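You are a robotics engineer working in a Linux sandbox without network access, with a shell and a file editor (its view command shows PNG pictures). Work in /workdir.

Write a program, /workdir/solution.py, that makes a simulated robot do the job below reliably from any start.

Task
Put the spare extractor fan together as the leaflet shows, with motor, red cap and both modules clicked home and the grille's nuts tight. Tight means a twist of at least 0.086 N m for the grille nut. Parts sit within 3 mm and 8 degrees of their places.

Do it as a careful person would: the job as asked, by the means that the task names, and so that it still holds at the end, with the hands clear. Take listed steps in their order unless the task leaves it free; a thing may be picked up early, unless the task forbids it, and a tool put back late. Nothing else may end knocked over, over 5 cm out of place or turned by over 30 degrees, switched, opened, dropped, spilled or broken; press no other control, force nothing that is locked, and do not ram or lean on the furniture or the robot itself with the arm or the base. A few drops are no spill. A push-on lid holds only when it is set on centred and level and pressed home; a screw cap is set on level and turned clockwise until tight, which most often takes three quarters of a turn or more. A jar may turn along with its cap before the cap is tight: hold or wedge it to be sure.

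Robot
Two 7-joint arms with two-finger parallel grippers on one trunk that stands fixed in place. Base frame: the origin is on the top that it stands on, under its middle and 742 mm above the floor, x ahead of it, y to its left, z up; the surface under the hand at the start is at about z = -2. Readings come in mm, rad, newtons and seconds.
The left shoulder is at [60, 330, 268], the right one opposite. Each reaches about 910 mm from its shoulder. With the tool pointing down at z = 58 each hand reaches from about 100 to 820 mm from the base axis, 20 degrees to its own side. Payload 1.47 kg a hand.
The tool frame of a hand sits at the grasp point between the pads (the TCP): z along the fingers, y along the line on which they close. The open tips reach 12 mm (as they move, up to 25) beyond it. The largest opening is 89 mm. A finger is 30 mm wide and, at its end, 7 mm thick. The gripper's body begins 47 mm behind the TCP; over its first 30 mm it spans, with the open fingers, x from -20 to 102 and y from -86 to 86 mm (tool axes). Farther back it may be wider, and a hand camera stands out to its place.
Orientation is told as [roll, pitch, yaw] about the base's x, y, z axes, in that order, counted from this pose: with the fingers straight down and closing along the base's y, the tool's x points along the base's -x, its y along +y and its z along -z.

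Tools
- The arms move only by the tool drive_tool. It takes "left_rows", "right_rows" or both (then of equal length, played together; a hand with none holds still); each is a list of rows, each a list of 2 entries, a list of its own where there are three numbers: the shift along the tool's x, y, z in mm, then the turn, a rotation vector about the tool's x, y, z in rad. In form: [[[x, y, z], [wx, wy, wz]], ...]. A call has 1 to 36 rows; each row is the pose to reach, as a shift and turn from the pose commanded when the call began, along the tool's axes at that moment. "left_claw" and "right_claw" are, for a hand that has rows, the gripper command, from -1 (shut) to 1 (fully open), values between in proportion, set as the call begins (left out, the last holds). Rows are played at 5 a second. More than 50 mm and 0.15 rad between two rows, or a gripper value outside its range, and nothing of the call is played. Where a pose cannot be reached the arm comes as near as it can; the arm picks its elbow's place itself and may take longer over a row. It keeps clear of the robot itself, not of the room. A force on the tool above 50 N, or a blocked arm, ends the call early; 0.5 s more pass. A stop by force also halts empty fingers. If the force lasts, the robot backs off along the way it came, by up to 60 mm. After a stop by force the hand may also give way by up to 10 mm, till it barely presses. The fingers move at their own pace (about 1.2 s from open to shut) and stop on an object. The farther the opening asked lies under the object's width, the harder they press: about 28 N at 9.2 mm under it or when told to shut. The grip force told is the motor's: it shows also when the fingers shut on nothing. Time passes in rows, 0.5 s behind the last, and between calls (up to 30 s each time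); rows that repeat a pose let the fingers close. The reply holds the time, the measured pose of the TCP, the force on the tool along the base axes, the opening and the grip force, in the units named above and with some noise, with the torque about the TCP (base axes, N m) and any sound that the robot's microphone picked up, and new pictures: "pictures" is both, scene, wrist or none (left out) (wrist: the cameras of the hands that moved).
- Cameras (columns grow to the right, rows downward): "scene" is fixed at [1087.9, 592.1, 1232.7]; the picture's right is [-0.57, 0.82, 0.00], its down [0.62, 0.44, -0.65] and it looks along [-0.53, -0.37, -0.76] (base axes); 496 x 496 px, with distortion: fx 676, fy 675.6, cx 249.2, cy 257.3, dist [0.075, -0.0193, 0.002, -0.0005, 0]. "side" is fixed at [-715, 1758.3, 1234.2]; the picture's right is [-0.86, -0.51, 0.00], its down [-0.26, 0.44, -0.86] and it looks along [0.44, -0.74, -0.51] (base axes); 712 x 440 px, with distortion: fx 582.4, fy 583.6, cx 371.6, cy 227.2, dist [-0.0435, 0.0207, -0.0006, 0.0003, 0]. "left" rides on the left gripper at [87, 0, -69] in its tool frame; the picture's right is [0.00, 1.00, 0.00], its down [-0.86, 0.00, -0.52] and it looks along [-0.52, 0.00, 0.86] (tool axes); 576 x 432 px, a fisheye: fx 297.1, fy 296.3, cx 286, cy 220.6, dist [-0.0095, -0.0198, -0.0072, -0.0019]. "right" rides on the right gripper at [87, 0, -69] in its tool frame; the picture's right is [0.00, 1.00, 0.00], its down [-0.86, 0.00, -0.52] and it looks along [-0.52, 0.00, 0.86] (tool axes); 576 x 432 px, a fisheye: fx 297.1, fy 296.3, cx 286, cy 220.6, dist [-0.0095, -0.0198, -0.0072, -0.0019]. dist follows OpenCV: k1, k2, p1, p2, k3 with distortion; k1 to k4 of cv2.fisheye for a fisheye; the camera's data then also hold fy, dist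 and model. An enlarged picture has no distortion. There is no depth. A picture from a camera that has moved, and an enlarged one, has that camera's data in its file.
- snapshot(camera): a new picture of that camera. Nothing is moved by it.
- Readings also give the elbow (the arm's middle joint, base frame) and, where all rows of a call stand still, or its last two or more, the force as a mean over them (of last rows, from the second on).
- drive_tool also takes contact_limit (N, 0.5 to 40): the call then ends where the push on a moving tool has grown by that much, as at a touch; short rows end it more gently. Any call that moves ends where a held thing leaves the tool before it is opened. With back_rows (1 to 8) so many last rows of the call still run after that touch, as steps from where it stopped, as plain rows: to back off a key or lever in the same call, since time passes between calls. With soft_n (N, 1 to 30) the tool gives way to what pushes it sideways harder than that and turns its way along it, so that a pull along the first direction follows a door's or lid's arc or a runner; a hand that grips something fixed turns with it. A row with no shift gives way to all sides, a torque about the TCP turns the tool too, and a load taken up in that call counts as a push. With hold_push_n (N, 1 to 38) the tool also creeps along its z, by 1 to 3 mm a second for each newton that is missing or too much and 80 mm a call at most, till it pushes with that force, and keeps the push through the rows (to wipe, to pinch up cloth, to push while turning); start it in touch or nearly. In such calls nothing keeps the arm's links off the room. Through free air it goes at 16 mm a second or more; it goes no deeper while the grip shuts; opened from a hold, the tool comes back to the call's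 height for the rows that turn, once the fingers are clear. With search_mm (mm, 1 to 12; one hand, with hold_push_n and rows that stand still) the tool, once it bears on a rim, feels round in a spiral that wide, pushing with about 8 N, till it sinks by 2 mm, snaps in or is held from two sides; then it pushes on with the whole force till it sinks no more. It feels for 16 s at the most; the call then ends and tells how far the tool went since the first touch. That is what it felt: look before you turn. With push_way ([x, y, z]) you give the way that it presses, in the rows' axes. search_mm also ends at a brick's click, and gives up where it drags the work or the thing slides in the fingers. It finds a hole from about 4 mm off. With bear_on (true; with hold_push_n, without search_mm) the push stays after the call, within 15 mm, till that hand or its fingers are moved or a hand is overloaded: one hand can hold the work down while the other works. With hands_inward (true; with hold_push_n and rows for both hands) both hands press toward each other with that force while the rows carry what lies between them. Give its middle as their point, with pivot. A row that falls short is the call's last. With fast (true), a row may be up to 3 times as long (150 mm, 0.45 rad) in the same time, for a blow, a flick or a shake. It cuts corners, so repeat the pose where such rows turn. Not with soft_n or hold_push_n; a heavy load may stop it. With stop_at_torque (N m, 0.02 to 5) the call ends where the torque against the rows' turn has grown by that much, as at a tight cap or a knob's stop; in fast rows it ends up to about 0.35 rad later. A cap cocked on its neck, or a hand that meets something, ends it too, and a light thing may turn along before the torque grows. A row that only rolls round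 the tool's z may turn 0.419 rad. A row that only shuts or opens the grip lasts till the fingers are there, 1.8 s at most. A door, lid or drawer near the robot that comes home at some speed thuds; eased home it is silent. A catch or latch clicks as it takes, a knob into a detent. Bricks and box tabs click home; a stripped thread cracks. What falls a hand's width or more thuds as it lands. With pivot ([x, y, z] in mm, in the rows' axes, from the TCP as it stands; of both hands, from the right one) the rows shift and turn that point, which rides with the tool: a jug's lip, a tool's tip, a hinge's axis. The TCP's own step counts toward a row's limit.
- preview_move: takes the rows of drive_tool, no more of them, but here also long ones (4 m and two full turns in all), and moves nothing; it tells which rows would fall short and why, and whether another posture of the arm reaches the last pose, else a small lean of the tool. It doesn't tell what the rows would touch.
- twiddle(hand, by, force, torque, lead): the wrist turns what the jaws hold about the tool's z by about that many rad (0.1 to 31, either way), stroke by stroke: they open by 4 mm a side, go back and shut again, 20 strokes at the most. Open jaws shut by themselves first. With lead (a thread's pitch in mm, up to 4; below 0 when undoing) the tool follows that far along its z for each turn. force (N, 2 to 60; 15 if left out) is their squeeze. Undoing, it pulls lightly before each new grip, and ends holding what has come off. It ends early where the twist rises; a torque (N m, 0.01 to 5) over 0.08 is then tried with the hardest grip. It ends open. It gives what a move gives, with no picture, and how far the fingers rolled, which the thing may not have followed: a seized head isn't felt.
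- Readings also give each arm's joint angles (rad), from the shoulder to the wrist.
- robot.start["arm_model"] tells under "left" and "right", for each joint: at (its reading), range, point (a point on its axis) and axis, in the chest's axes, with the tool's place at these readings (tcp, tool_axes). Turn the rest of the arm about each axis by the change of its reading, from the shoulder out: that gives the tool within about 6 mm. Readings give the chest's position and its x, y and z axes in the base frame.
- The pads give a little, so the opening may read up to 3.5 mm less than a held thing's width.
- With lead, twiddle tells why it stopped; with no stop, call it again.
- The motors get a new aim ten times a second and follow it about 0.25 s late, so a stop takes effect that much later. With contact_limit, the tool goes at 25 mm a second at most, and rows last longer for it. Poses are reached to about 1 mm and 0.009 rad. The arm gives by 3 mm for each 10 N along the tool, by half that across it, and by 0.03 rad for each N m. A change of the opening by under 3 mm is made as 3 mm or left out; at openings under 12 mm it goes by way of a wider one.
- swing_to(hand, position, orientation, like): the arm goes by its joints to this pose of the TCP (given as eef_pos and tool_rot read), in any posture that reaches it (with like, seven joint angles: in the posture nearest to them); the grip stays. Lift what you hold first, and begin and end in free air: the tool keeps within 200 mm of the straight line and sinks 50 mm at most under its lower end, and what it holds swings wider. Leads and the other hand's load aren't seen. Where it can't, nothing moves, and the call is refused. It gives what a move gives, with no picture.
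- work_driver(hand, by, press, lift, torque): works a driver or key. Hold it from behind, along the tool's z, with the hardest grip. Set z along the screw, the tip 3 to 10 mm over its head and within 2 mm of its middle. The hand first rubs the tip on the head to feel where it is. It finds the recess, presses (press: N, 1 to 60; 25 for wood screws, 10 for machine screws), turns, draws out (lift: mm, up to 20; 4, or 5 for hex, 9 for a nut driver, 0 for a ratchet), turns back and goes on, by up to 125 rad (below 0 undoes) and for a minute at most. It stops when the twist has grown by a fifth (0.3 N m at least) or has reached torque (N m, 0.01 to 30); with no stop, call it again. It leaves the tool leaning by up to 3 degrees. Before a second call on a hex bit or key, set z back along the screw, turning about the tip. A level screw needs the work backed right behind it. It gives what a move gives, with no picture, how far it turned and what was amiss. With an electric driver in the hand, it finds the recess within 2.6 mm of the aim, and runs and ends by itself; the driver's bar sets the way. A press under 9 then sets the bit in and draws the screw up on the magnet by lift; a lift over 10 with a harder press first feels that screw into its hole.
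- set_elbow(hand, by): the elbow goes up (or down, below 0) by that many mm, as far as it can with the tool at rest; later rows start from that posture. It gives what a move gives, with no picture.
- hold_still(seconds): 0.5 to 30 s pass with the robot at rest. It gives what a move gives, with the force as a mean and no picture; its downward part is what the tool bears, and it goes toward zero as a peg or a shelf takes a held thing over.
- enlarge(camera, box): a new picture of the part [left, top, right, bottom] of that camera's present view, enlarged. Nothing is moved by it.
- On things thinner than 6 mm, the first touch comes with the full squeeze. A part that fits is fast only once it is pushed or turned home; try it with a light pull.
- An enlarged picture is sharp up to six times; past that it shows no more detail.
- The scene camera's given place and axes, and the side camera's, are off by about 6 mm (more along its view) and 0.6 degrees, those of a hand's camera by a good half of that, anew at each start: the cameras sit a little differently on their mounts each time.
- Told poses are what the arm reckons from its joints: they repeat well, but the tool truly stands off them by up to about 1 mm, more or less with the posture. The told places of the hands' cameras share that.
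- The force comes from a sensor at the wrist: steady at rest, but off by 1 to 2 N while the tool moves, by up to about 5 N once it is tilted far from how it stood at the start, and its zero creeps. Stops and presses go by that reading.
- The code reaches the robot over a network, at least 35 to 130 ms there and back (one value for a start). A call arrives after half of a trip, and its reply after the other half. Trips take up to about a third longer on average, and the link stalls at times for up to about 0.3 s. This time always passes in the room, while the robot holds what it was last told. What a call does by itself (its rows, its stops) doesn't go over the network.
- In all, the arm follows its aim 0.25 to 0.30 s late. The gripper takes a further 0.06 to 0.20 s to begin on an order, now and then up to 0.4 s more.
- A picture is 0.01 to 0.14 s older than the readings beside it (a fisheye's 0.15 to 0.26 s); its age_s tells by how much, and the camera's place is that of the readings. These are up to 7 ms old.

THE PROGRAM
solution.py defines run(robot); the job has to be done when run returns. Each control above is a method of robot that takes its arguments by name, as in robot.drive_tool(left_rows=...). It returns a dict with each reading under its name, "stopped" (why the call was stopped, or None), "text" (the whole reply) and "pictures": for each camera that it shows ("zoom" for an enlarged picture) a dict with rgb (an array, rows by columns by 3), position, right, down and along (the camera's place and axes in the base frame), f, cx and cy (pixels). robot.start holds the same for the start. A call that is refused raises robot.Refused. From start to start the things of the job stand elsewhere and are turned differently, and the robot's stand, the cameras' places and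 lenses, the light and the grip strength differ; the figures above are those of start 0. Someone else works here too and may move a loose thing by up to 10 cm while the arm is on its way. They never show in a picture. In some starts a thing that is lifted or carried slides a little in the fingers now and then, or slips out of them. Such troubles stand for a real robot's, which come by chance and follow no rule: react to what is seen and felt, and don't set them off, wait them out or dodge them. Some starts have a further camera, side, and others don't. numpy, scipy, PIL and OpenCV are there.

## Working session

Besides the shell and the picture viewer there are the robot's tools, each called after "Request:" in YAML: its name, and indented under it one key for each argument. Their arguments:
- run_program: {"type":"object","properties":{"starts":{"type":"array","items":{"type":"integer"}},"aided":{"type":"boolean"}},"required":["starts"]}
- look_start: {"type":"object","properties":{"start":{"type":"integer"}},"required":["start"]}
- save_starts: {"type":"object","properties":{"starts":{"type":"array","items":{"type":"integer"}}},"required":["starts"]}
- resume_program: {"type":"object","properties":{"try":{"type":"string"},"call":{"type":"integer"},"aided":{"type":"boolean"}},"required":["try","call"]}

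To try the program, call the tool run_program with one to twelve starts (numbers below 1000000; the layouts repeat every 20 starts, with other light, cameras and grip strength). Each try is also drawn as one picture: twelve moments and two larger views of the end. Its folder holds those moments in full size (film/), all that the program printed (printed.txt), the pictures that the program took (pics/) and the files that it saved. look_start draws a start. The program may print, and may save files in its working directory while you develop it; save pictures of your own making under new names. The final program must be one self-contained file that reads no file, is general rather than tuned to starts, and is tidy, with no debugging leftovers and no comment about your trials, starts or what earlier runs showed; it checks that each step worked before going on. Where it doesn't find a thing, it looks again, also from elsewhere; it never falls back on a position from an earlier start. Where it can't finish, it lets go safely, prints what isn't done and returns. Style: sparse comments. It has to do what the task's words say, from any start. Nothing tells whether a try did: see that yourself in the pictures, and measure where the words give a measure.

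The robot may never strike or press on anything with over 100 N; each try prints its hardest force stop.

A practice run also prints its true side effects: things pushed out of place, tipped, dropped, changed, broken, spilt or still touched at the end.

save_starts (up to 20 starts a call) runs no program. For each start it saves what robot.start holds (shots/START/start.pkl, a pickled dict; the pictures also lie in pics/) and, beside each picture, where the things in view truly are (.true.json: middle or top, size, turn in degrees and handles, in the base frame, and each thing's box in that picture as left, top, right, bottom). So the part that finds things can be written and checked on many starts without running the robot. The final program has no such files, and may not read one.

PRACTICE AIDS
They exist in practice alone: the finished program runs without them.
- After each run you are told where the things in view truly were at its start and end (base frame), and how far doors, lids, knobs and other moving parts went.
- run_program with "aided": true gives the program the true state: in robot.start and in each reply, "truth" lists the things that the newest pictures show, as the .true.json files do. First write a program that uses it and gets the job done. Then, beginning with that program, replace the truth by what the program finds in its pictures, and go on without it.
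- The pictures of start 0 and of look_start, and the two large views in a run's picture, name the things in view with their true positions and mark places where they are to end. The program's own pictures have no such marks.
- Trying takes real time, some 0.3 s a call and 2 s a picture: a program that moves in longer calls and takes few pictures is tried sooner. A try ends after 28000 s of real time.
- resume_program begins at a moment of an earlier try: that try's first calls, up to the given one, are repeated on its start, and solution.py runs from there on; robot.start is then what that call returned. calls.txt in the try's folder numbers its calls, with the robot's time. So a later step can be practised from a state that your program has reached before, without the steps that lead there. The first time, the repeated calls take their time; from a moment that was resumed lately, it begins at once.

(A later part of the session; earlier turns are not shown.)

Request:
run_program:
  starts: [0,2,4,5,7,9,11,12,14,16,18,19]
  aided: true

```text
start 0: the program ran to its end; ended at 39 s after 24 calls; force stops 0; side effects: none; picture: runs/008_start0/film.png
truly, at the start (base frame, mm): spare fan housing middle [346.0, 60.0, 43.0], turned -87.0 degrees; fan impeller middle [419.0, 393.0, 13.0], turned -83.0 degrees; fan grille middle [332.0, -208.0, 24.0], turned -81.0 degrees; fan motor middle [313.0, 262.0, 33.0], turned -83.0 degrees; impeller cap middle [306.0, 332.0, 9.0], turned -83.0 degrees; timer module middle [297.0, 401.0, 19.0], turned -83.0 degrees; damp sensor module middle [434.0, 278.0, 19.0], turned -83.0 degrees; grille nut middle [203.0, -177.0, 10.0], turned -81.0 degrees; grille nut middle [218.0, -276.0, 10.0], turned -81.0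 degrees; fan leaflet middle [617.0, 66.0, 130.0], turned -95.0 degrees; fan parts tray middle [366.0, 335.0, 4.0], turned -83.0 degrees; fan cover tray middle [287.0, -215.0, 4.0], turned -81.0 degrees
truly, at the end (base frame, mm): spare fan housing middle [346.0, 60.0, 43.0], turned -87.0 degrees; fan impeller middle [419.0, 393.0, 13.0], turned -83.0 degrees; fan grille middle [332.0, -208.0, 24.0], turned -81.0 degrees; fan motor middle [313.0, 262.0, 33.0], turned -83.0 degrees; impeller cap middle [306.0, 332.0, 9.0], turned -83.0 degrees; timer module middle [297.0, 401.0, 19.0], turned -83.0 degrees; damp sensor module middle [434.0, 278.0, 19.0], turned -83.0 degrees; grille nut middle [203.0, -177.0, 10.0], turned -81.0 degrees; grille nut middle [218.0, -276.0, 10.0], turned -81.0 degrees; fan parts tray middle [366.0, 335.0, 4.0], turned -83.0 degrees; fan cover tray middle [287.0, -215.0, 4.0], turned -81.0 degrees
None
None
None [1.04, -0.77, -0.679, 2.29, -0.339, 1.639, -2.445]
None [1.302, -0.433, -0.609, 2.154, -0.117, 1.487, -2.372]
None [1.318, 0.131, -0.761, 2.08, 0.339, 1.309, -2.639]
None [1.239, -0.237, -0.511, 2.433, -0.143, 0.925, -1.016]
None [1.105, -0.26, -0.328, 2.471, -0.101, 0.918, 0.304]
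None [0.946, -0.721, -0.628, 2.293, -0.291, 1.614, -2.506]
None [1.189, -0.414, -0.52, 2.161, -0.079, 1.48, -2.409]
None [1.23, 0.379, -0.538, 1.763, 0.48, 1.375, -2.522]
None [1.478, 0.086, -0.583, 2.128, 0.056, 0.946, -0.981]
None [1.501, 0.059, -0.552, 2.155, 0.037, 0.937, 0.384]
wall 62 cpu 1

start 2: the program ran to its end; ended at 43 s after 24 calls; force stops 0; side effects: none; picture: runs/008_start2/film.png
truly, at the start (base frame, mm): spare fan housing middle [264.0, 93.0, 37.0], turned -84.0 degrees; fan impeller middle [312.0, 415.0, 7.0], turned -85.0 degrees; fan grille middle [351.0, -200.0, 18.0], turned -83.0 degrees; fan motor middle [201.0, 288.0, 27.0], turned -85.0 degrees; impeller cap middle [197.0, 358.0, 4.0], turned -85.0 degrees; timer module middle [190.0, 428.0, 13.0], turned -85.0 degrees; damp sensor module middle [323.0, 300.0, 13.0], turned -85.0 degrees; grille nut middle [223.0, -166.0, 4.0], turned -83.0 degrees; grille nut middle [235.0, -266.0, 4.0], turned -83.0 degrees; fan cover tray middle [306.0, -206.0, -2.0], turned -83.0 degrees; fan leaflet middle [534.0, 115.0, 125.0], turned -85.0 degrees; fan parts tray middle [257.0, 359.0, -2.0], turned -85.0 degrees
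truly, at the end (base frame, mm): spare fan housing middle [264.0, 93.0, 37.0], turned -84.0 degrees; fan impeller middle [312.0, 415.0, 7.0], turned -85.0 degrees; fan grille middle [351.0, -200.0, 18.0], turned -83.0 degrees; fan motor middle [201.0, 288.0, 27.0], turned -85.0 degrees; impeller cap middle [197.0, 358.0, 4.0], turned -85.0 degrees; timer module middle [190.0, 428.0, 13.0], turned -85.0 degrees; damp sensor module middle [323.0, 300.0, 13.0], turned -85.0 degrees; grille nut middle [223.0, -166.0, 4.0], turned -83.0 degrees; grille nut middle [235.0, -266.0, 4.0], turned -83.0 degrees; fan parts tray middle [257.0, 359.0, -2.0], turned -85.0 degrees; fan cover tray middle [306.0, -206.0, -2.0], turned -83.0 degrees; fan leaflet middle [534.0, 115.0, 125.0], turned -85.0 degrees
None
None
None [0.983, -0.735, -0.648, 2.293, -0.312, 1.621, -2.477]
None [1.21, -0.412, -0.534, 2.159, -0.087, 1.477, -2.398]
None [1.285, -0.229, -0.628, 2.403, 0.155, 1.211, -2.429]
None [0.916, -0.522, -0.11, 2.697, -0.068, 0.963, -0.981]
None [0.709, -0.555, 0.169, 2.716, 0.103, 0.979, 0.251]
None [0.705, -0.632, -0.473, 2.304, -0.188, 1.578, -2.642]
None [0.899, -0.358, -0.286, 2.155, 0.01, 1.478, -2.499]
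None [1.028, 0.237, -0.106, 1.92, 0.382, 1.229, -2.293]
None [1.136, 0.017, -0.045, 2.196, 0.002, 0.927, -0.756]
None [1.138, 0.014, 0.009, 2.199, -0.002, 0.929, 0.606]
wall 64 cpu 1

start 4: the program ran to its end; ended at 40 s after 24 calls; force stops 0; side effects: none; picture: runs/008_start4/film.png
truly, at the start (base frame, mm): spare fan housing middle [374.0, -77.0, 38.0], turned 83.0 degrees; fan impeller middle [420.0, 232.0, 8.0], turned -95.0 degrees; fan grille middle [357.0, -370.0, 19.0], turned -100.0 degrees; fan motor middle [288.0, 127.0, 28.0], turned -95.0 degrees; impeller cap middle [296.0, 197.0, 4.0], turned -95.0 degrees; timer module middle [303.0, 267.0, 14.0], turned -95.0 degrees; damp sensor module middle [410.0, 116.0, 14.0], turned -95.0 degrees; grille nut middle [245.0, -298.0, 5.0], turned -100.0 degrees; grille nut middle [227.0, -397.0, 5.0], turned -100.0 degrees; fan parts tray middle [356.0, 187.0, -1.0], turned -95.0 degrees; fan cover tray middle [312.0, -362.0, -1.0], turned -100.0 degrees; fan leaflet middle [611.0, -86.0, 125.0], turned -91.0 degrees
truly, at the end (base frame, mm): spare fan housing middle [374.0, -77.0, 38.0], turned 83.0 degrees; fan impeller middle [420.0, 232.0, 8.0], turned -95.0 degrees; fan grille middle [357.0, -370.0, 19.0], turned -100.0 degrees; fan motor middle [288.0, 127.0, 28.0], turned -95.0 degrees; impeller cap middle [296.0, 197.0, 4.0], turned -95.0 degrees; timer module middle [303.0, 267.0, 14.0], turned -95.0 degrees; damp sensor module middle [410.0, 116.0, 14.0], turned -95.0 degrees; grille nut middle [245.0, -298.0, 5.0], turned -100.0 degrees; grille nut middle [227.0, -397.0, 5.0], turned -100.0 degrees; fan cover tray middle [312.0, -362.0, -1.0], turned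 -100.0 degrees; fan parts tray middle [356.0, 187.0, -1.0], turned -95.0 degrees
None
None
None [0.606, -0.6, -0.403, 2.304, -0.148, 1.569, -2.695]
None [0.796, -0.354, -0.197, 2.159, 0.037, 1.478, -2.531]
None [0.833, 0.44, -0.098, 1.616, 0.342, 1.379, -2.424]
None [1.066, 0.168, -0.192, 2.011, 0.038, 0.969, -0.986]
None [1.246, 0.154, -0.332, 2.037, 0.063, 0.962, 0.337]
None [1.147, -0.829, -0.735, 2.283, -0.398, 1.674, -2.367]
None [1.44, -0.483, -0.714, 2.154, -0.175, 1.496, -2.311]
None [1.435, 0.251, -0.981, 2.009, 0.414, 1.374, -2.772]
None [1.374, -0.232, -0.719, 2.402, -0.195, 0.923, -1.059]
None [1.208, -0.243, -0.506, 2.442, -0.15, 0.92, 0.267]
wall 55 cpu 1

start 5: the program ran to its end; ended at 39 s after 24 calls; force stops 0; side effects: none; picture: runs/008_start5/film.png
truly, at the start (base frame, mm): spare fan housing middle [308.0, 23.0, 42.0], turned -70.0 degrees; fan impeller middle [335.0, 341.0, 12.0], turned -84.0 degrees; fan grille middle [339.0, -283.0, 23.0], turned -87.0 degrees; fan motor middle [227.0, 212.0, 32.0], turned -84.0 degrees; impeller cap middle [221.0, 282.0, 9.0], turned -84.0 degrees; timer module middle [213.0, 351.0, 18.0], turned -84.0 degrees; damp sensor module middle [348.0, 226.0, 18.0], turned -84.0 degrees; grille nut middle [213.0, -239.0, 9.0], turned -87.0 degrees; grille nut middle [218.0, -339.0, 9.0], turned -87.0 degrees; fan leaflet middle [562.0, 84.0, 130.0], turned -84.0 degrees; fan cover tray middle [294.0, -285.0, 3.0], turned -87.0 degrees; fan parts tray middle [281.0, 284.0, 3.0], turned -84.0 degrees
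truly, at the end (base frame, mm): spare fan housing middle [308.0, 23.0, 42.0], turned -70.0 degrees; fan impeller middle [335.0, 341.0, 12.0], turned -84.0 degrees; fan grille middle [339.0, -283.0, 23.0], turned -87.0 degrees; fan motor middle [227.0, 212.0, 32.0], turned -84.0 degrees; impeller cap middle [221.0, 282.0, 9.0], turned -84.0 degrees; timer module middle [213.0, 351.0, 18.0], turned -84.0 degrees; damp sensor module middle [348.0, 226.0, 18.0], turned -84.0 degrees; grille nut middle [213.0, -239.0, 9.0], turned -87.0 degrees; grille nut middle [218.0, -339.0, 9.0], turned -87.0 degrees; fan cover tray middle [294.0, -285.0, 3.0], turned -87.0 degrees; fan parts tray middle [281.0, 284.0, 3.0], turned -84.0 degrees
None
None
None [0.735, -0.635, -0.494, 2.297, -0.197, 1.581, -2.627]
None [0.93, -0.365, -0.311, 2.157, 0.002, 1.478, -2.494]
None [0.977, 0.073, -0.288, 2.117, 0.318, 1.26, -2.501]
None [0.892, -0.216, -0.042, 2.443, -0.009, 0.913, -0.983]
None [0.82, -0.241, 0.087, 2.47, 0.026, 0.911, 0.347]
None [0.892, -0.689, -0.592, 2.297, -0.269, 1.602, -2.536]
None [1.103, -0.382, -0.449, 2.155, -0.054, 1.478, -2.438]
None [1.159, 0.182, -0.412, 2.0, 0.382, 1.274, -2.47]
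None [1.18, -0.094, -0.255, 2.32, -0.031, 0.915, -0.897]
None [1.1, -0.112, -0.119, 2.342, -0.016, 0.911, 0.45]
wall 57 cpu 1

start 7: the program ran to its end; ended at 40 s after 24 calls; force stops 0; side effects: none; picture: runs/008_start7/film.png
truly, at the start (base frame, mm): spare fan housing middle [338.0, -58.0, 35.0], turned -95.0 degrees; fan impeller middle [417.0, 255.0, 5.0], turned -88.0 degrees; fan grille middle [377.0, -333.0, 16.0], turned -95.0 degrees; fan motor middle [300.0, 134.0, 25.0], turned -88.0 degrees; impeller cap middle [299.0, 204.0, 2.0], turned -88.0 degrees; timer module middle [296.0, 274.0, 11.0], turned -88.0 degrees; damp sensor module middle [422.0, 139.0, 11.0], turned -88.0 degrees; grille nut middle [259.0, -273.0, 2.0], turned -95.0 degrees; grille nut middle [251.0, -373.0, 2.0], turned -95.0 degrees; fan cover tray middle [333.0, -330.0, -4.0], turned -95.0 degrees; fan leaflet middle [615.0, -59.0, 123.0], turned -93.0 degrees; fan parts tray middle [359.0, 202.0, -4.0], turned -88.0 degrees
truly, at the end (base frame, mm): spare fan housing middle [338.0, -58.0, 35.0], turned -95.0 degrees; fan impeller middle [417.0, 255.0, 5.0], turned -88.0 degrees; fan grille middle [377.0, -333.0, 16.0], turned -95.0 degrees; fan motor middle [300.0, 134.0, 25.0], turned -88.0 degrees; impeller cap middle [299.0, 204.0, 2.0], turned -88.0 degrees; timer module middle [296.0, 274.0, 11.0], turned -88.0 degrees; damp sensor module middle [422.0, 139.0, 11.0], turned -88.0 degrees; grille nut middle [259.0, -273.0, 2.0], turned -95.0 degrees; grille nut middle [251.0, -373.0, 2.0], turned -95.0 degrees; fan cover tray middle [333.0, -330.0, -4.0], turned -95.0 degrees; fan parts tray middle [359.0, 202.0, -4.0], turned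 -88.0 degrees
None
None
None [0.464, -0.572, -0.295, 2.307, -0.096, 1.555, -2.754]
None [0.653, -0.344, -0.075, 2.159, 0.077, 1.48, -2.573]
None [0.735, 0.311, 0.045, 1.81, 0.3, 1.299, -2.388]
None [0.874, 0.051, 0.045, 2.159, -0.01, 0.93, -0.913]
None [0.901, 0.033, 0.066, 2.176, -0.003, 0.932, 0.426]
None [1.155, -0.838, -0.737, 2.286, -0.401, 1.676, -2.365]
None [1.452, -0.489, -0.716, 2.155, -0.185, 1.496, -2.3]
None [1.527, 0.136, -0.962, 2.101, 0.36, 1.311, -2.649]
None [1.339, -0.274, -0.592, 2.454, -0.19, 0.925, -0.962]
None [1.176, -0.281, -0.377, 2.489, -0.131, 0.918, 0.353]
wall 62 cpu 1

start 9: the program ran to its end; ended at 40 s after 24 calls; force stops 0; side effects: none; picture: runs/008_start9/film.png
truly, at the start (base frame, mm): spare fan housing middle [330.0, 36.0, 37.0], turned -89.0 degrees; fan impeller middle [419.0, 339.0, 7.0], turned -100.0 degrees; fan grille middle [342.0, -234.0, 18.0], turned -70.0 degrees; fan motor middle [278.0, 248.0, 27.0], turned -100.0 degrees; impeller cap middle [293.0, 316.0, 4.0], turned -100.0 degrees; timer module middle [306.0, 385.0, 13.0], turned -100.0 degrees; damp sensor module middle [398.0, 226.0, 13.0], turned -100.0 degrees; grille nut middle [210.0, -230.0, 4.0], turned -70.0 degrees; grille nut middle [244.0, -324.0, 4.0], turned -70.0 degrees; fan leaflet middle [607.0, 16.0, 124.0], turned -92.0 degrees; fan parts tray middle [351.0, 300.0, -2.0], turned -100.0 degrees; fan cover tray middle [300.0, -250.0, -2.0], turned -70.0 degrees
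truly, at the end (base frame, mm): spare fan housing middle [330.0, 36.0, 37.0], turned -89.0 degrees; fan impeller middle [419.0, 339.0, 7.0], turned -100.0 degrees; fan grille middle [342.0, -234.0, 18.0], turned -70.0 degrees; fan motor middle [278.0, 248.0, 27.0], turned -100.0 degrees; impeller cap middle [293.0, 316.0, 4.0], turned -100.0 degrees; timer module middle [306.0, 385.0, 13.0], turned -100.0 degrees; damp sensor module middle [398.0, 226.0, 13.0], turned -100.0 degrees; grille nut middle [210.0, -230.0, 4.0], turned -70.0 degrees; grille nut middle [244.0, -324.0, 4.0], turned -70.0 degrees; fan parts tray middle [351.0, 300.0, -2.0], turned -100.0 degrees; fan cover tray middle [300.0, -250.0, -2.0], turned -70.0 degrees
None
None
None [0.688, -0.62, -0.457, 2.3, -0.178, 1.574, -2.651]
None [0.88, -0.36, -0.267, 2.157, 0.017, 1.477, -2.51]
None [0.901, 0.103, -0.265, 2.08, 0.304, 1.281, -2.543]
None [0.84, -0.195, -0.054, 2.426, -0.014, 0.911, -1.047]
None [0.778, -0.225, 0.063, 2.454, 0.019, 0.913, 0.286]
None [0.937, -0.717, -0.627, 2.293, -0.291, 1.618, -2.512]
None [1.157, -0.401, -0.496, 2.157, -0.07, 1.484, -2.423]
None [1.236, 0.276, -0.529, 1.894, 0.436, 1.325, -2.512]
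None [1.354, -0.024, -0.454, 2.241, -0.012, 0.918, -0.935]
None [1.307, -0.042, -0.349, 2.26, -0.023, 0.918, 0.428]
wall 53 cpu 1

start 11: the program ran to its end; ended at 40 s after 24 calls; force stops 0; side effects: none; picture: runs/008_start11/film.png
truly, at the start (base frame, mm): spare fan housing middle [292.0, 18.0, 42.0], turned -86.0 degrees; fan impeller middle [329.0, 352.0, 12.0], turned -82.0 degrees; fan grille middle [332.0, -274.0, 23.0], turned -106.0 degrees; fan motor middle [224.0, 221.0, 32.0], turned -82.0 degrees; impeller cap middle [217.0, 290.0, 8.0], turned -82.0 degrees; timer module middle [207.0, 360.0, 18.0], turned -82.0 degrees; damp sensor module middle [346.0, 238.0, 18.0], turned -82.0 degrees; grille nut middle [228.0, -191.0, 9.0], turned -106.0 degrees; grille nut middle [200.0, -287.0, 9.0], turned -106.0 degrees; fan leaflet middle [557.0, 45.0, 129.0], turned -88.0 degrees; fan cover tray middle [289.0, -261.0, 3.0], turned -106.0 degrees; fan parts tray middle [277.0, 294.0, 3.0], turned -82.0 degrees
truly, at the end (base frame, mm): spare fan housing middle [292.0, 18.0, 42.0], turned -86.0 degrees; fan impeller middle [329.0, 352.0, 12.0], turned -82.0 degrees; fan grille middle [332.0, -274.0, 23.0], turned -106.0 degrees; fan motor middle [224.0, 221.0, 32.0], turned -82.0 degrees; impeller cap middle [217.0, 290.0, 8.0], turned -82.0 degrees; timer module middle [207.0, 360.0, 18.0], turned -82.0 degrees; damp sensor module middle [346.0, 238.0, 18.0], turned -82.0 degrees; grille nut middle [228.0, -191.0, 9.0], turned -106.0 degrees; grille nut middle [200.0, -287.0, 9.0], turned -106.0 degrees; fan parts tray middle [277.0, 294.0, 3.0], turned -82.0 degrees; fan cover tray middle [289.0, -261.0, 3.0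], turned -106.0 degrees
None
None
None [0.86, -0.679, -0.574, 2.299, -0.253, 1.602, -2.56]
None [1.098, -0.389, -0.447, 2.161, -0.049, 1.477, -2.442]
None [1.162, 0.051, -0.438, 2.154, 0.326, 1.246, -2.471]
None [1.033, -0.237, -0.141, 2.466, -0.038, 0.909, -0.922]
None [0.937, -0.26, 0.014, 2.491, 0.003, 0.908, 0.407]
None [1.258, -0.915, -0.782, 2.278, -0.456, 1.719, -2.286]
None [1.592, -0.557, -0.808, 2.154, -0.255, 1.515, -2.22]
None [1.808, 0.239, -1.086, 2.053, 0.508, 1.312, -2.555]
None [1.7, -0.19, -0.735, 2.368, -0.162, 0.92, -0.768]
None [1.571, -0.187, -0.553, 2.388, -0.124, 0.916, 0.553]
wall 57 cpu 1

start 12: the program ran to its end; ended at 41 s after 24 calls; force stops 0; side effects: none; picture: runs/008_start12/film.png
truly, at the start (base frame, mm): spare fan housing middle [348.0, -69.0, 43.0], turned -76.0 degrees; fan impeller middle [375.0, 254.0, 13.0], turned -82.0 degrees; fan grille middle [383.0, -344.0, 24.0], turned -88.0 degrees; fan motor middle [271.0, 122.0, 33.0], turned -82.0 degrees; impeller cap middle [263.0, 192.0, 10.0], turned -82.0 degrees; timer module middle [253.0, 261.0, 19.0], turned -82.0 degrees; damp sensor module middle [392.0, 140.0, 19.0], turned -82.0 degrees; grille nut middle [259.0, -298.0, 10.0], turned -88.0 degrees; grille nut middle [262.0, -398.0, 10.0], turned -88.0 degrees; fan leaflet middle [622.0, -25.0, 130.0], turned -85.0 degrees; fan cover tray middle [338.0, -345.0, 4.0], turned -88.0 degrees; fan parts tray middle [323.0, 196.0, 4.0], turned -82.0 degrees
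truly, at the end (base frame, mm): spare fan housing middle [348.0, -69.0, 43.0], turned -76.0 degrees; fan impeller middle [375.0, 254.0, 13.0], turned -82.0 degrees; fan grille middle [383.0, -344.0, 24.0], turned -88.0 degrees; fan motor middle [271.0, 122.0, 33.0], turned -82.0 degrees; impeller cap middle [263.0, 192.0, 10.0], turned -82.0 degrees; timer module middle [253.0, 261.0, 19.0], turned -82.0 degrees; damp sensor module middle [392.0, 140.0, 19.0], turned -82.0 degrees; grille nut middle [259.0, -298.0, 10.0], turned -88.0 degrees; grille nut middle [262.0, -398.0, 10.0], turned -88.0 degrees; fan cover tray middle [338.0, -345.0, 4.0], turned -88.0 degrees; fan parts tray middle [323.0, 196.0, 4.0], turned -82.0 degrees
None
None
None [0.106, -0.538, -0.028, 2.304, 0.03, 1.555, -2.906]
None [0.298, -0.351, 0.222, 2.155, 0.162, 1.494, -2.667]
None [0.449, 0.382, 0.38, 1.745, 0.183, 1.295, -2.292]
None [0.599, 0.101, 0.319, 2.101, -0.037, 0.941, -0.901]
None [0.675, 0.084, 0.293, 2.121, -0.031, 0.944, 0.447]
None [1.22, -0.883, -0.766, 2.278, -0.435, 1.702, -2.316]
None [1.545, -0.524, -0.778, 2.15, -0.227, 1.51, -2.255]
None [1.691, 0.22, -1.187, 2.082, 0.429, 1.351, -2.737]
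None [1.414, -0.295, -0.7, 2.45, -0.239, 0.934, -0.967]
None [1.253, -0.3, -0.49, 2.491, -0.176, 0.923, 0.347]
wall 61 cpu 1

start 14: the program ran to its end; ended at 41 s after 24 calls; force stops 0; side effects: none; picture: runs/008_start14/film.png
truly, at the start (base frame, mm): spare fan housing middle [343.0, 117.0, 40.0], turned -101.0 degrees; fan impeller middle [425.0, 419.0, 10.0], turned -89.0 degrees; fan grille middle [317.0, -141.0, 21.0], turned -83.0 degrees; fan motor middle [304.0, 301.0, 30.0], turned -89.0 degrees; impeller cap middle [305.0, 371.0, 7.0], turned -89.0 degrees; timer module middle [304.0, 441.0, 16.0], turned -89.0 degrees; damp sensor module middle [426.0, 303.0, 16.0], turned -89.0 degrees; grille nut middle [189.0, -105.0, 7.0], turned -83.0 degrees; grille nut middle [201.0, -205.0, 7.0], turned -83.0 degrees; fan leaflet middle [607.0, 81.0, 127.0], turned -95.0 degrees; fan parts tray middle [365.0, 367.0, 1.0], turned -89.0 degrees; fan cover tray middle [273.0, -146.0, 1.0], turned -83.0 degrees
truly, at the end (base frame, mm): spare fan housing middle [343.0, 117.0, 40.0], turned -101.0 degrees; fan impeller middle [425.0, 419.0, 10.0], turned -89.0 degrees; fan grille middle [317.0, -141.0, 21.0], turned -83.0 degrees; fan motor middle [304.0, 301.0, 30.0], turned -89.0 degrees; impeller cap middle [305.0, 371.0, 7.0], turned -89.0 degrees; timer module middle [304.0, 441.0, 16.0], turned -89.0 degrees; damp sensor module middle [426.0, 303.0, 16.0], turned -89.0 degrees; grille nut middle [189.0, -105.0, 7.0], turned -83.0 degrees; grille nut middle [201.0, -205.0, 7.0], turned -83.0 degrees; fan parts tray middle [365.0, 367.0, 1.0], turned -89.0 degrees; fan cover tray middle [273.0, -146.0, 1.0], turned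 -83.0 degrees
None
None
None [1.012, -0.747, -0.667, 2.29, -0.325, 1.635, -2.466]
None [1.243, -0.421, -0.564, 2.159, -0.094, 1.482, -2.391]
None [1.269, -0.002, -0.791, 2.197, 0.22, 1.292, -2.667]
None [1.004, -0.37, -0.398, 2.557, -0.178, 0.935, -1.107]
None [0.782, -0.394, -0.127, 2.601, -0.061, 0.935, 0.157]
None [0.311, -0.552, -0.187, 2.306, -0.035, 1.555, -2.829]
None [0.499, -0.344, 0.052, 2.155, 0.112, 1.487, -2.615]
None [0.656, 0.466, 0.229, 1.6, 0.23, 1.319, -2.255]
None [0.88, 0.209, 0.103, 1.951, -0.024, 0.983, -0.845]
None [0.993, 0.195, 0.031, 1.972, -0.007, 0.974, 0.485]
wall 63 cpu 1

start 16: the program ran to its end; ended at 29 s after 24 calls; force stops 0; side effects: none; picture: runs/008_start16/film.png
truly, at the start (base frame, mm): spare fan housing middle [361.0, 138.0, 43.0], turned -75.0 degrees; fan impeller middle [381.0, 436.0, 13.0], turned -86.0 degrees; fan grille middle [382.0, -170.0, 24.0], turned -99.0 degrees; fan motor middle [266.0, 313.0, 33.0], turned -86.0 degrees; impeller cap middle [264.0, 383.0, 9.0], turned -86.0 degrees; timer module middle [260.0, 453.0, 19.0], turned -86.0 degrees; damp sensor module middle [388.0, 321.0, 19.0], turned -86.0 degrees; grille nut middle [268.0, -101.0, 10.0], turned -99.0 degrees; grille nut middle [252.0, -200.0, 10.0], turned -99.0 degrees; fan leaflet middle [601.0, 71.0, 130.0], turned -86.0 degrees; fan cover tray middle [337.0, -163.0, 4.0], turned -99.0 degrees; fan parts tray middle [324.0, 382.0, 4.0], turned -86.0 degrees
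truly, at the end (base frame, mm): spare fan housing middle [361.0, 138.0, 43.0], turned -75.0 degrees; fan impeller middle [381.0, 436.0, 13.0], turned -86.0 degrees; fan grille middle [382.0, -170.0, 24.0], turned -99.0 degrees; fan motor middle [266.0, 313.0, 33.0], turned -86.0 degrees; impeller cap middle [264.0, 383.0, 9.0], turned -86.0 degrees; timer module middle [260.0, 453.0, 19.0], turned -86.0 degrees; damp sensor module middle [388.0, 321.0, 19.0], turned -86.0 degrees; grille nut middle [268.0, -101.0, 10.0], turned -99.0 degrees; grille nut middle [252.0, -200.0, 10.0], turned -99.0 degrees; fan parts tray middle [324.0, 382.0, 4.0], turned -86.0 degrees; fan cover tray middle [337.0, -163.0, 4.0], turned -99.0 degrees
None
None
None [-1.134, -0.918, 0.787, 2.258, 0.524, 1.785, 2.728]
None [-1.049, -1.068, 0.97, 2.068, 0.787, 1.953, 2.915]
None [-1.368, -1.012, 1.401, 2.08, 0.92, 1.827, 2.92]
out of reach [-1.705, -2.021, 0.841, 2.236, 1.503, 2.641, 3.061]
out of reach [-1.707, -2.018, 0.841, 2.236, 1.496, 2.642, 3.056]
None [0.372, -0.565, -0.232, 2.309, -0.061, 1.557, -2.798]
None [0.562, -0.346, 0.002, 2.159, 0.094, 1.482, -2.597]
out of reach [0.66, 0.227, 0.131, 1.787, 0.215, 1.354, -2.363]
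out of reach [0.658, 0.223, 0.129, 1.791, 0.216, 1.353, -2.363]
out of reach [0.658, 0.223, 0.129, 1.791, 0.216, 1.353, -2.363]
wall 46 cpu 1

start 18: the program ran to its end; ended at 40 s after 24 calls; force stops 0; side effects: none; picture: runs/008_start18/film.png
truly, at the start (base frame, mm): spare fan housing middle [330.0, 91.0, 42.0], turned -103.0 degrees; fan impeller middle [420.0, 379.0, 12.0], turned -94.0 degrees; fan grille middle [355.0, -197.0, 23.0], turned -92.0 degrees; fan motor middle [290.0, 272.0, 32.0], turned -94.0 degrees; impeller cap middle [297.0, 342.0, 9.0], turned -94.0 degrees; timer module middle [302.0, 412.0, 19.0], turned -94.0 degrees; damp sensor module middle [412.0, 264.0, 19.0], turned -94.0 degrees; grille nut middle [234.0, -142.0, 9.0], turned -92.0 degrees; grille nut middle [230.0, -242.0, 9.0], turned -92.0 degrees; fan leaflet middle [601.0, 41.0, 130.0], turned -95.0 degrees; fan cover tray middle [310.0, -195.0, 3.0], turned -92.0 degrees; fan parts tray middle [357.0, 333.0, 3.0], turned -94.0 degrees
truly, at the end (base frame, mm): spare fan housing middle [330.0, 91.0, 42.0], turned -103.0 degrees; fan impeller middle [420.0, 379.0, 12.0], turned -94.0 degrees; fan grille middle [355.0, -197.0, 23.0], turned -92.0 degrees; fan motor middle [290.0, 272.0, 32.0], turned -94.0 degrees; impeller cap middle [297.0, 342.0, 9.0], turned -94.0 degrees; timer module middle [302.0, 412.0, 19.0], turned -94.0 degrees; damp sensor module middle [412.0, 264.0, 19.0], turned -94.0 degrees; grille nut middle [234.0, -142.0, 9.0], turned -92.0 degrees; grille nut middle [230.0, -242.0, 9.0], turned -92.0 degrees; fan parts tray middle [357.0, 333.0, 3.0], turned -94.0 degrees; fan cover tray middle [310.0, -195.0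, 3.0], turned -92.0 degrees
None
None
None [0.613, -0.604, -0.405, 2.302, -0.145, 1.569, -2.688]
None [0.801, -0.354, -0.201, 2.162, 0.035, 1.471, -2.527]
None [0.792, 0.0, -0.246, 2.197, 0.243, 1.274, -2.602]
None [0.644, -0.323, 0.028, 2.545, 0.01, 0.918, -1.18]
None [0.469, -0.377, 0.258, 2.58, 0.115, 0.93, 0.096]
None [0.358, -0.564, -0.22, 2.311, -0.059, 1.552, -2.801]
None [0.546, -0.344, 0.012, 2.157, 0.099, 1.482, -2.599]
None [0.675, 0.37, 0.175, 1.735, 0.269, 1.288, -2.302]
None [0.857, 0.122, 0.117, 2.07, -0.021, 0.951, -0.855]
None [0.929, 0.108, 0.093, 2.086, -0.012, 0.951, 0.487]
wall 56 cpu 1

start 19: the program ran to its end; ended at 41 s after 24 calls; force stops 0; side effects: none; picture: runs/008_start19/film.png
truly, at the start (base frame, mm): spare fan housing middle [334.0, 34.0, 41.0], turned -100.0 degrees; fan impeller middle [440.0, 364.0, 11.0], turned -92.0 degrees; fan grille middle [340.0, -228.0, 22.0], turned -104.0 degrees; fan motor middle [314.0, 252.0, 31.0], turned -92.0 degrees; impeller cap middle [319.0, 322.0, 7.0], turned -92.0 degrees; timer module middle [321.0, 392.0, 17.0], turned -92.0 degrees; damp sensor module middle [436.0, 248.0, 17.0], turned -92.0 degrees; grille nut middle [233.0, -150.0, 8.0], turned -104.0 degrees; grille nut middle [209.0, -247.0, 8.0], turned -104.0 degrees; fan cover tray middle [297.0, -217.0, 2.0], turned -104.0 degrees; fan leaflet middle [607.0, -46.0, 128.0], turned -97.0 degrees; fan parts tray middle [379.0, 315.0, 2.0], turned -92.0 degrees
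truly, at the end (base frame, mm): spare fan housing middle [334.0, 34.0, 41.0], turned -100.0 degrees; fan impeller middle [440.0, 364.0, 11.0], turned -92.0 degrees; fan grille middle [340.0, -228.0, 22.0], turned -104.0 degrees; fan motor middle [314.0, 252.0, 31.0], turned -92.0 degrees; impeller cap middle [319.0, 322.0, 7.0], turned -92.0 degrees; timer module middle [321.0, 392.0, 17.0], turned -92.0 degrees; damp sensor module middle [436.0, 248.0, 17.0], turned -92.0 degrees; grille nut middle [233.0, -150.0, 8.0], turned -104.0 degrees; grille nut middle [209.0, -247.0, 8.0], turned -104.0 degrees; fan parts tray middle [379.0, 315.0, 2.0], turned -92.0 degrees; fan cover tray middle [297.0, -217.0, 2.0], turned -104.0 degrees
None
None
None [0.806, -0.663, -0.536, 2.302, -0.23, 1.588, -2.585]
None [1.007, -0.374, -0.372, 2.157, -0.024, 1.477, -2.47]
None [1.026, 0.124, -0.396, 2.061, 0.319, 1.292, -2.559]
None [0.962, -0.187, -0.176, 2.416, -0.042, 0.906, -1.026]
None [0.909, -0.213, -0.068, 2.443, -0.019, 0.909, 0.311]
None [0.93, -0.71, -0.621, 2.295, -0.29, 1.614, -2.512]
None [1.148, -0.4, -0.485, 2.162, -0.07, 1.477, -2.421]
None [1.234, 0.283, -0.538, 1.888, 0.44, 1.332, -2.524]
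None [1.363, -0.019, -0.473, 2.236, -0.009, 0.925, -0.946]
None [1.319, -0.038, -0.374, 2.258, -0.016, 0.923, 0.41]
wall 61 cpu 1
```

```bash
cd /workdir; ls runs; ls runs/009*/pics
```

```text
002_start0
003_start0
004_start0
005_start0
006_start0
007_start0
008_start0
008_start11
008_start12
008_start14
008_start16
008_start18
008_start19
008_start2
008_start4
008_start5
008_start7
008_start9ls: cannot access 'runs/009*/pics': No such file or directory
```

```bash
cd /workdir && ls && ls src runs && cat src/a_geom.py src/b_models.py
```

```text
base0.py
base1.py
dev.py
mont.py
pics
runs
shots
solution.py
src
start0
t0.py
t1.py
t2.py
t3.py
t4.py
t5.py
v
x0.npy
runs:
002_start0
003_start0
004_start0
005_start0
006_start0
007_start0
008_start0
008_start11
008_start12
008_start14
008_start16
008_start18
008_start19
008_start2
008_start4
008_start5
008_start7
008_start9

src:
a_geom.py
b_models.py
c_view.py
devtail.py
e_hand.py
"""Assemble the extractor fan: motor, impeller, cap, two modules, grille and two nuts.

Things are found by their colours, measured by fitting edge models to enlarged pictures of the
hand cameras, and put in place by touch. Lengths are in mm; a pose is a 4 x 4 matrix.
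"""
from dataclasses import dataclass, field

import cv2
import numpy as np
from scipy.optimize import least_squares
from scipy.spatial import ConvexHull
from scipy.spatial.transform import Rotation

PI = np.pi
inv = np.linalg.inv
norm = np.linalg.norm


class Mishap(Exception):
    """A step went wrong and may be tried again."""


class GiveUp(Exception):
    """The job cannot go on."""


# ---------------------------------------------------------------- geometry

def frame(x=0, y=0, z=0, yaw=0, pitch=0, roll=0):
    pose = np.eye(4)
    pose[:3, :3] = Rotation.from_euler('xyz', [roll, pitch, yaw]).as_matrix()
    pose[:3, 3] = x, y, z
    return pose


FINGERS_DOWN = frame(pitch=PI)


def apply(pose, points):
    return np.asarray(points, float) @ pose[:3, :3].T + pose[:3, 3]


def wrap(angle, period=2 * PI):
    return (angle + period / 2) % period - period / 2


def yaw_of(pose):
    return np.arctan2(pose[1, 0], pose[0, 0])


def tilt_of(pose):
    return np.arccos(np.clip(pose[2, 2], -1, 1))


def nudged(pose, change, axes=np.eye(3)):
    """The pose shifted by change[:3] and turned about its origin by change[3:], in these axes."""
    out = pose.copy()
    out[:3, :3] = Rotation.from_rotvec(axes @ change[3:]).as_matrix() @ pose[:3, :3]
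    out[:3, 3] += axes @ change[:3]
    return out


def gap(a, b):
    return norm(a[:2, 3] - b[:2, 3])


def ring(r, z, x=0, y=0, n=40):
    """Edge points of a circle, each with its tangent."""
    a = np.linspace(0, 2 * PI, n, endpoint=False)
    return np.c_[x + r * np.cos(a), y + r * np.sin(a), z + 0 * a, -np.sin(a), np.cos(a), 0 * a]


def line(a, b, n):
    way = np.subtract(b, a)
    return np.c_[a + np.linspace(0.1, 0.9, n)[:, None] * way, np.tile(way / norm(way), (n, 1))]


def corners(a, b, z, x=0, y=0):
    return np.array([[x + i * a / 2, y + j * b / 2, z] for i, j in ((-1, -1), (1, -1), (1, 1), (-1, 1))])


def outline(a, b, z, x=0, y=0, n=10):
    c = corners(a, b, z, x, y)
    return np.vstack([line(c[i - 1], c[i], n) for i in range(4)])


def box_edges(a, b, z0, z1, x=0, y=0, n=10):
    uprights = [line(p, q, n) for p, q in zip(corners(a, b, z0, x, y), corners(a, b, z1, x, y))]
    return np.vstack([outline(a, b, z0, x, y, n), outline(a, b, z1, x, y, n), *uprights])


def hull(*points):
    """A convex solid, given by its bounding planes."""
    return np.unique(ConvexHull(np.vstack([p[:, :3] for p in points])).equations.round(5), axis=0)


def box(a, b, z0, z1, x=0, y=0):
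    return hull(corners(a, b, z0, x, y), corners(a, b, z1, x, y))


def drum(r, z0, z1, x=0, y=0):
    return hull(ring(r, z0, x, y, 24), ring(r, z1, x, y, 24))


def hidden(points, eye, solids, margin):
    """Which points lie behind one of the solids, grown by the margin, as seen from the eye."""
    out = np.zeros(len(points), bool)
    for planes in solids:
        slope = (eye - points) @ planes[:, :3].T + 1e-9
        t = (margin - points @ planes[:, :3].T - planes[:, 3]) / slope
        out |= np.where(slope < 0, t, 0).max(1).clip(0) < np.where(slope > 0, t, 1).min(1)
    return out


# ---------------------------------------------------------------- the fan's parts

TRAY = 4
DECK = 50
LID = 74
STUD_TIP = 90
STUDS = ((-55, 74), (55, -74))


@dataclass(eq=False)
class Shape:
    """A thing's looks, with its origin in the middle of its underside."""
    name: str
    radius: float
    height: float
    period: float
    edges: list
    solids: list
    tubes: list = field(default_factory=list)

    def middle(self, pose):
        return apply(pose, [0, 0, self.height / 2])

    def seen_edges(self, pose, view):
        eye = apply(inv(pose), view.eye)
        edges = list(self.edges)
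        for r, z0, z1 in self.tubes:
            if norm(eye[:2]) > 1.5 * r:
                for side in (-1, 1):
                    a = np.arctan2(eye[1], eye[0]) + side * np.arccos(r / norm(eye[:2]))
                    x, y = r * np.cos(a), r * np.sin(a)
                    edges.append(line([x, y, z0], [x, y, z1], int((z1 - z0) / 2.5)))
        edges = np.vstack(edges)
        edges = edges[~hidden(edges[:, :3], eye, self.solids, -0.15)]
        return edges[view.sees(apply(pose, edges[:, :3]))]


def module(name, length):
    return Shape(name, np.hypot(length, 24) / 2, 34, PI,
                 [box_edges(length, 24, 0, 33, n=12), ring(5, 33.8, n=16)], [box(length, 24, 0, 33)])


HOUSING = Shape('housing', 121, DECK, 2 * PI,
                [outline(150, 190, DECK, n=22), ring(48, DECK), outline(53, 33, DECK + 0.4, y=73),
                 outline(41, 33, DECK + 0.4, y=-73), outline(19, 10, DECK + 0.4, x=-59.5, n=5)],
                [box(150, 190, 0, DECK)] + [drum(5, DECK, STUD_TIP, *s) for s in STUDS])
MOTOR = Shape('motor', 24, 62, 2 * PI,
              [ring(19.3, 0.5), ring(19, 30), ring(7, 32, n=24), ring(3.2, 62, n=12),
               box_edges(6, 8.8, 6, 24, x=-21.4, n=5)],
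              [drum(20, 0.5, 29), drum(7, 29, 32), drum(4, 32, 61), box(6, 8.8, 6, 24, x=-21.4)],
              [(20, 1, 29), (4, 33, 61)])
IMPELLER = Shape('impeller', 45, 22, 0, [ring(18.9, 21.6), ring(4.7, 22, n=20)], [drum(19, 0, 22)])
CAP = Shape('cap', 12, 15.6, 0, [ring(12, 0), ring(12, 10)], [drum(12, 0, 10)], [(12, 0, 10)])
TIMER = module('timer module', 44)
SENSOR = module('damp sensor module', 32)
GRILLE = Shape('grille', 121, 44, PI,
               [outline(150, 190, 24, n=22), ring(49, 24)] + [ring(3.7, 24, *s, n=12) for s in STUDS],
               [box(150, 190, 0, 24), drum(20, 24, 44)])
NUT = Shape('nut', 13, 16, 0, [ring(12.6, 0), ring(12.6, 14.5)], [drum(12.6, 0, 14.5)], [(12.8, 0, 14)])
```

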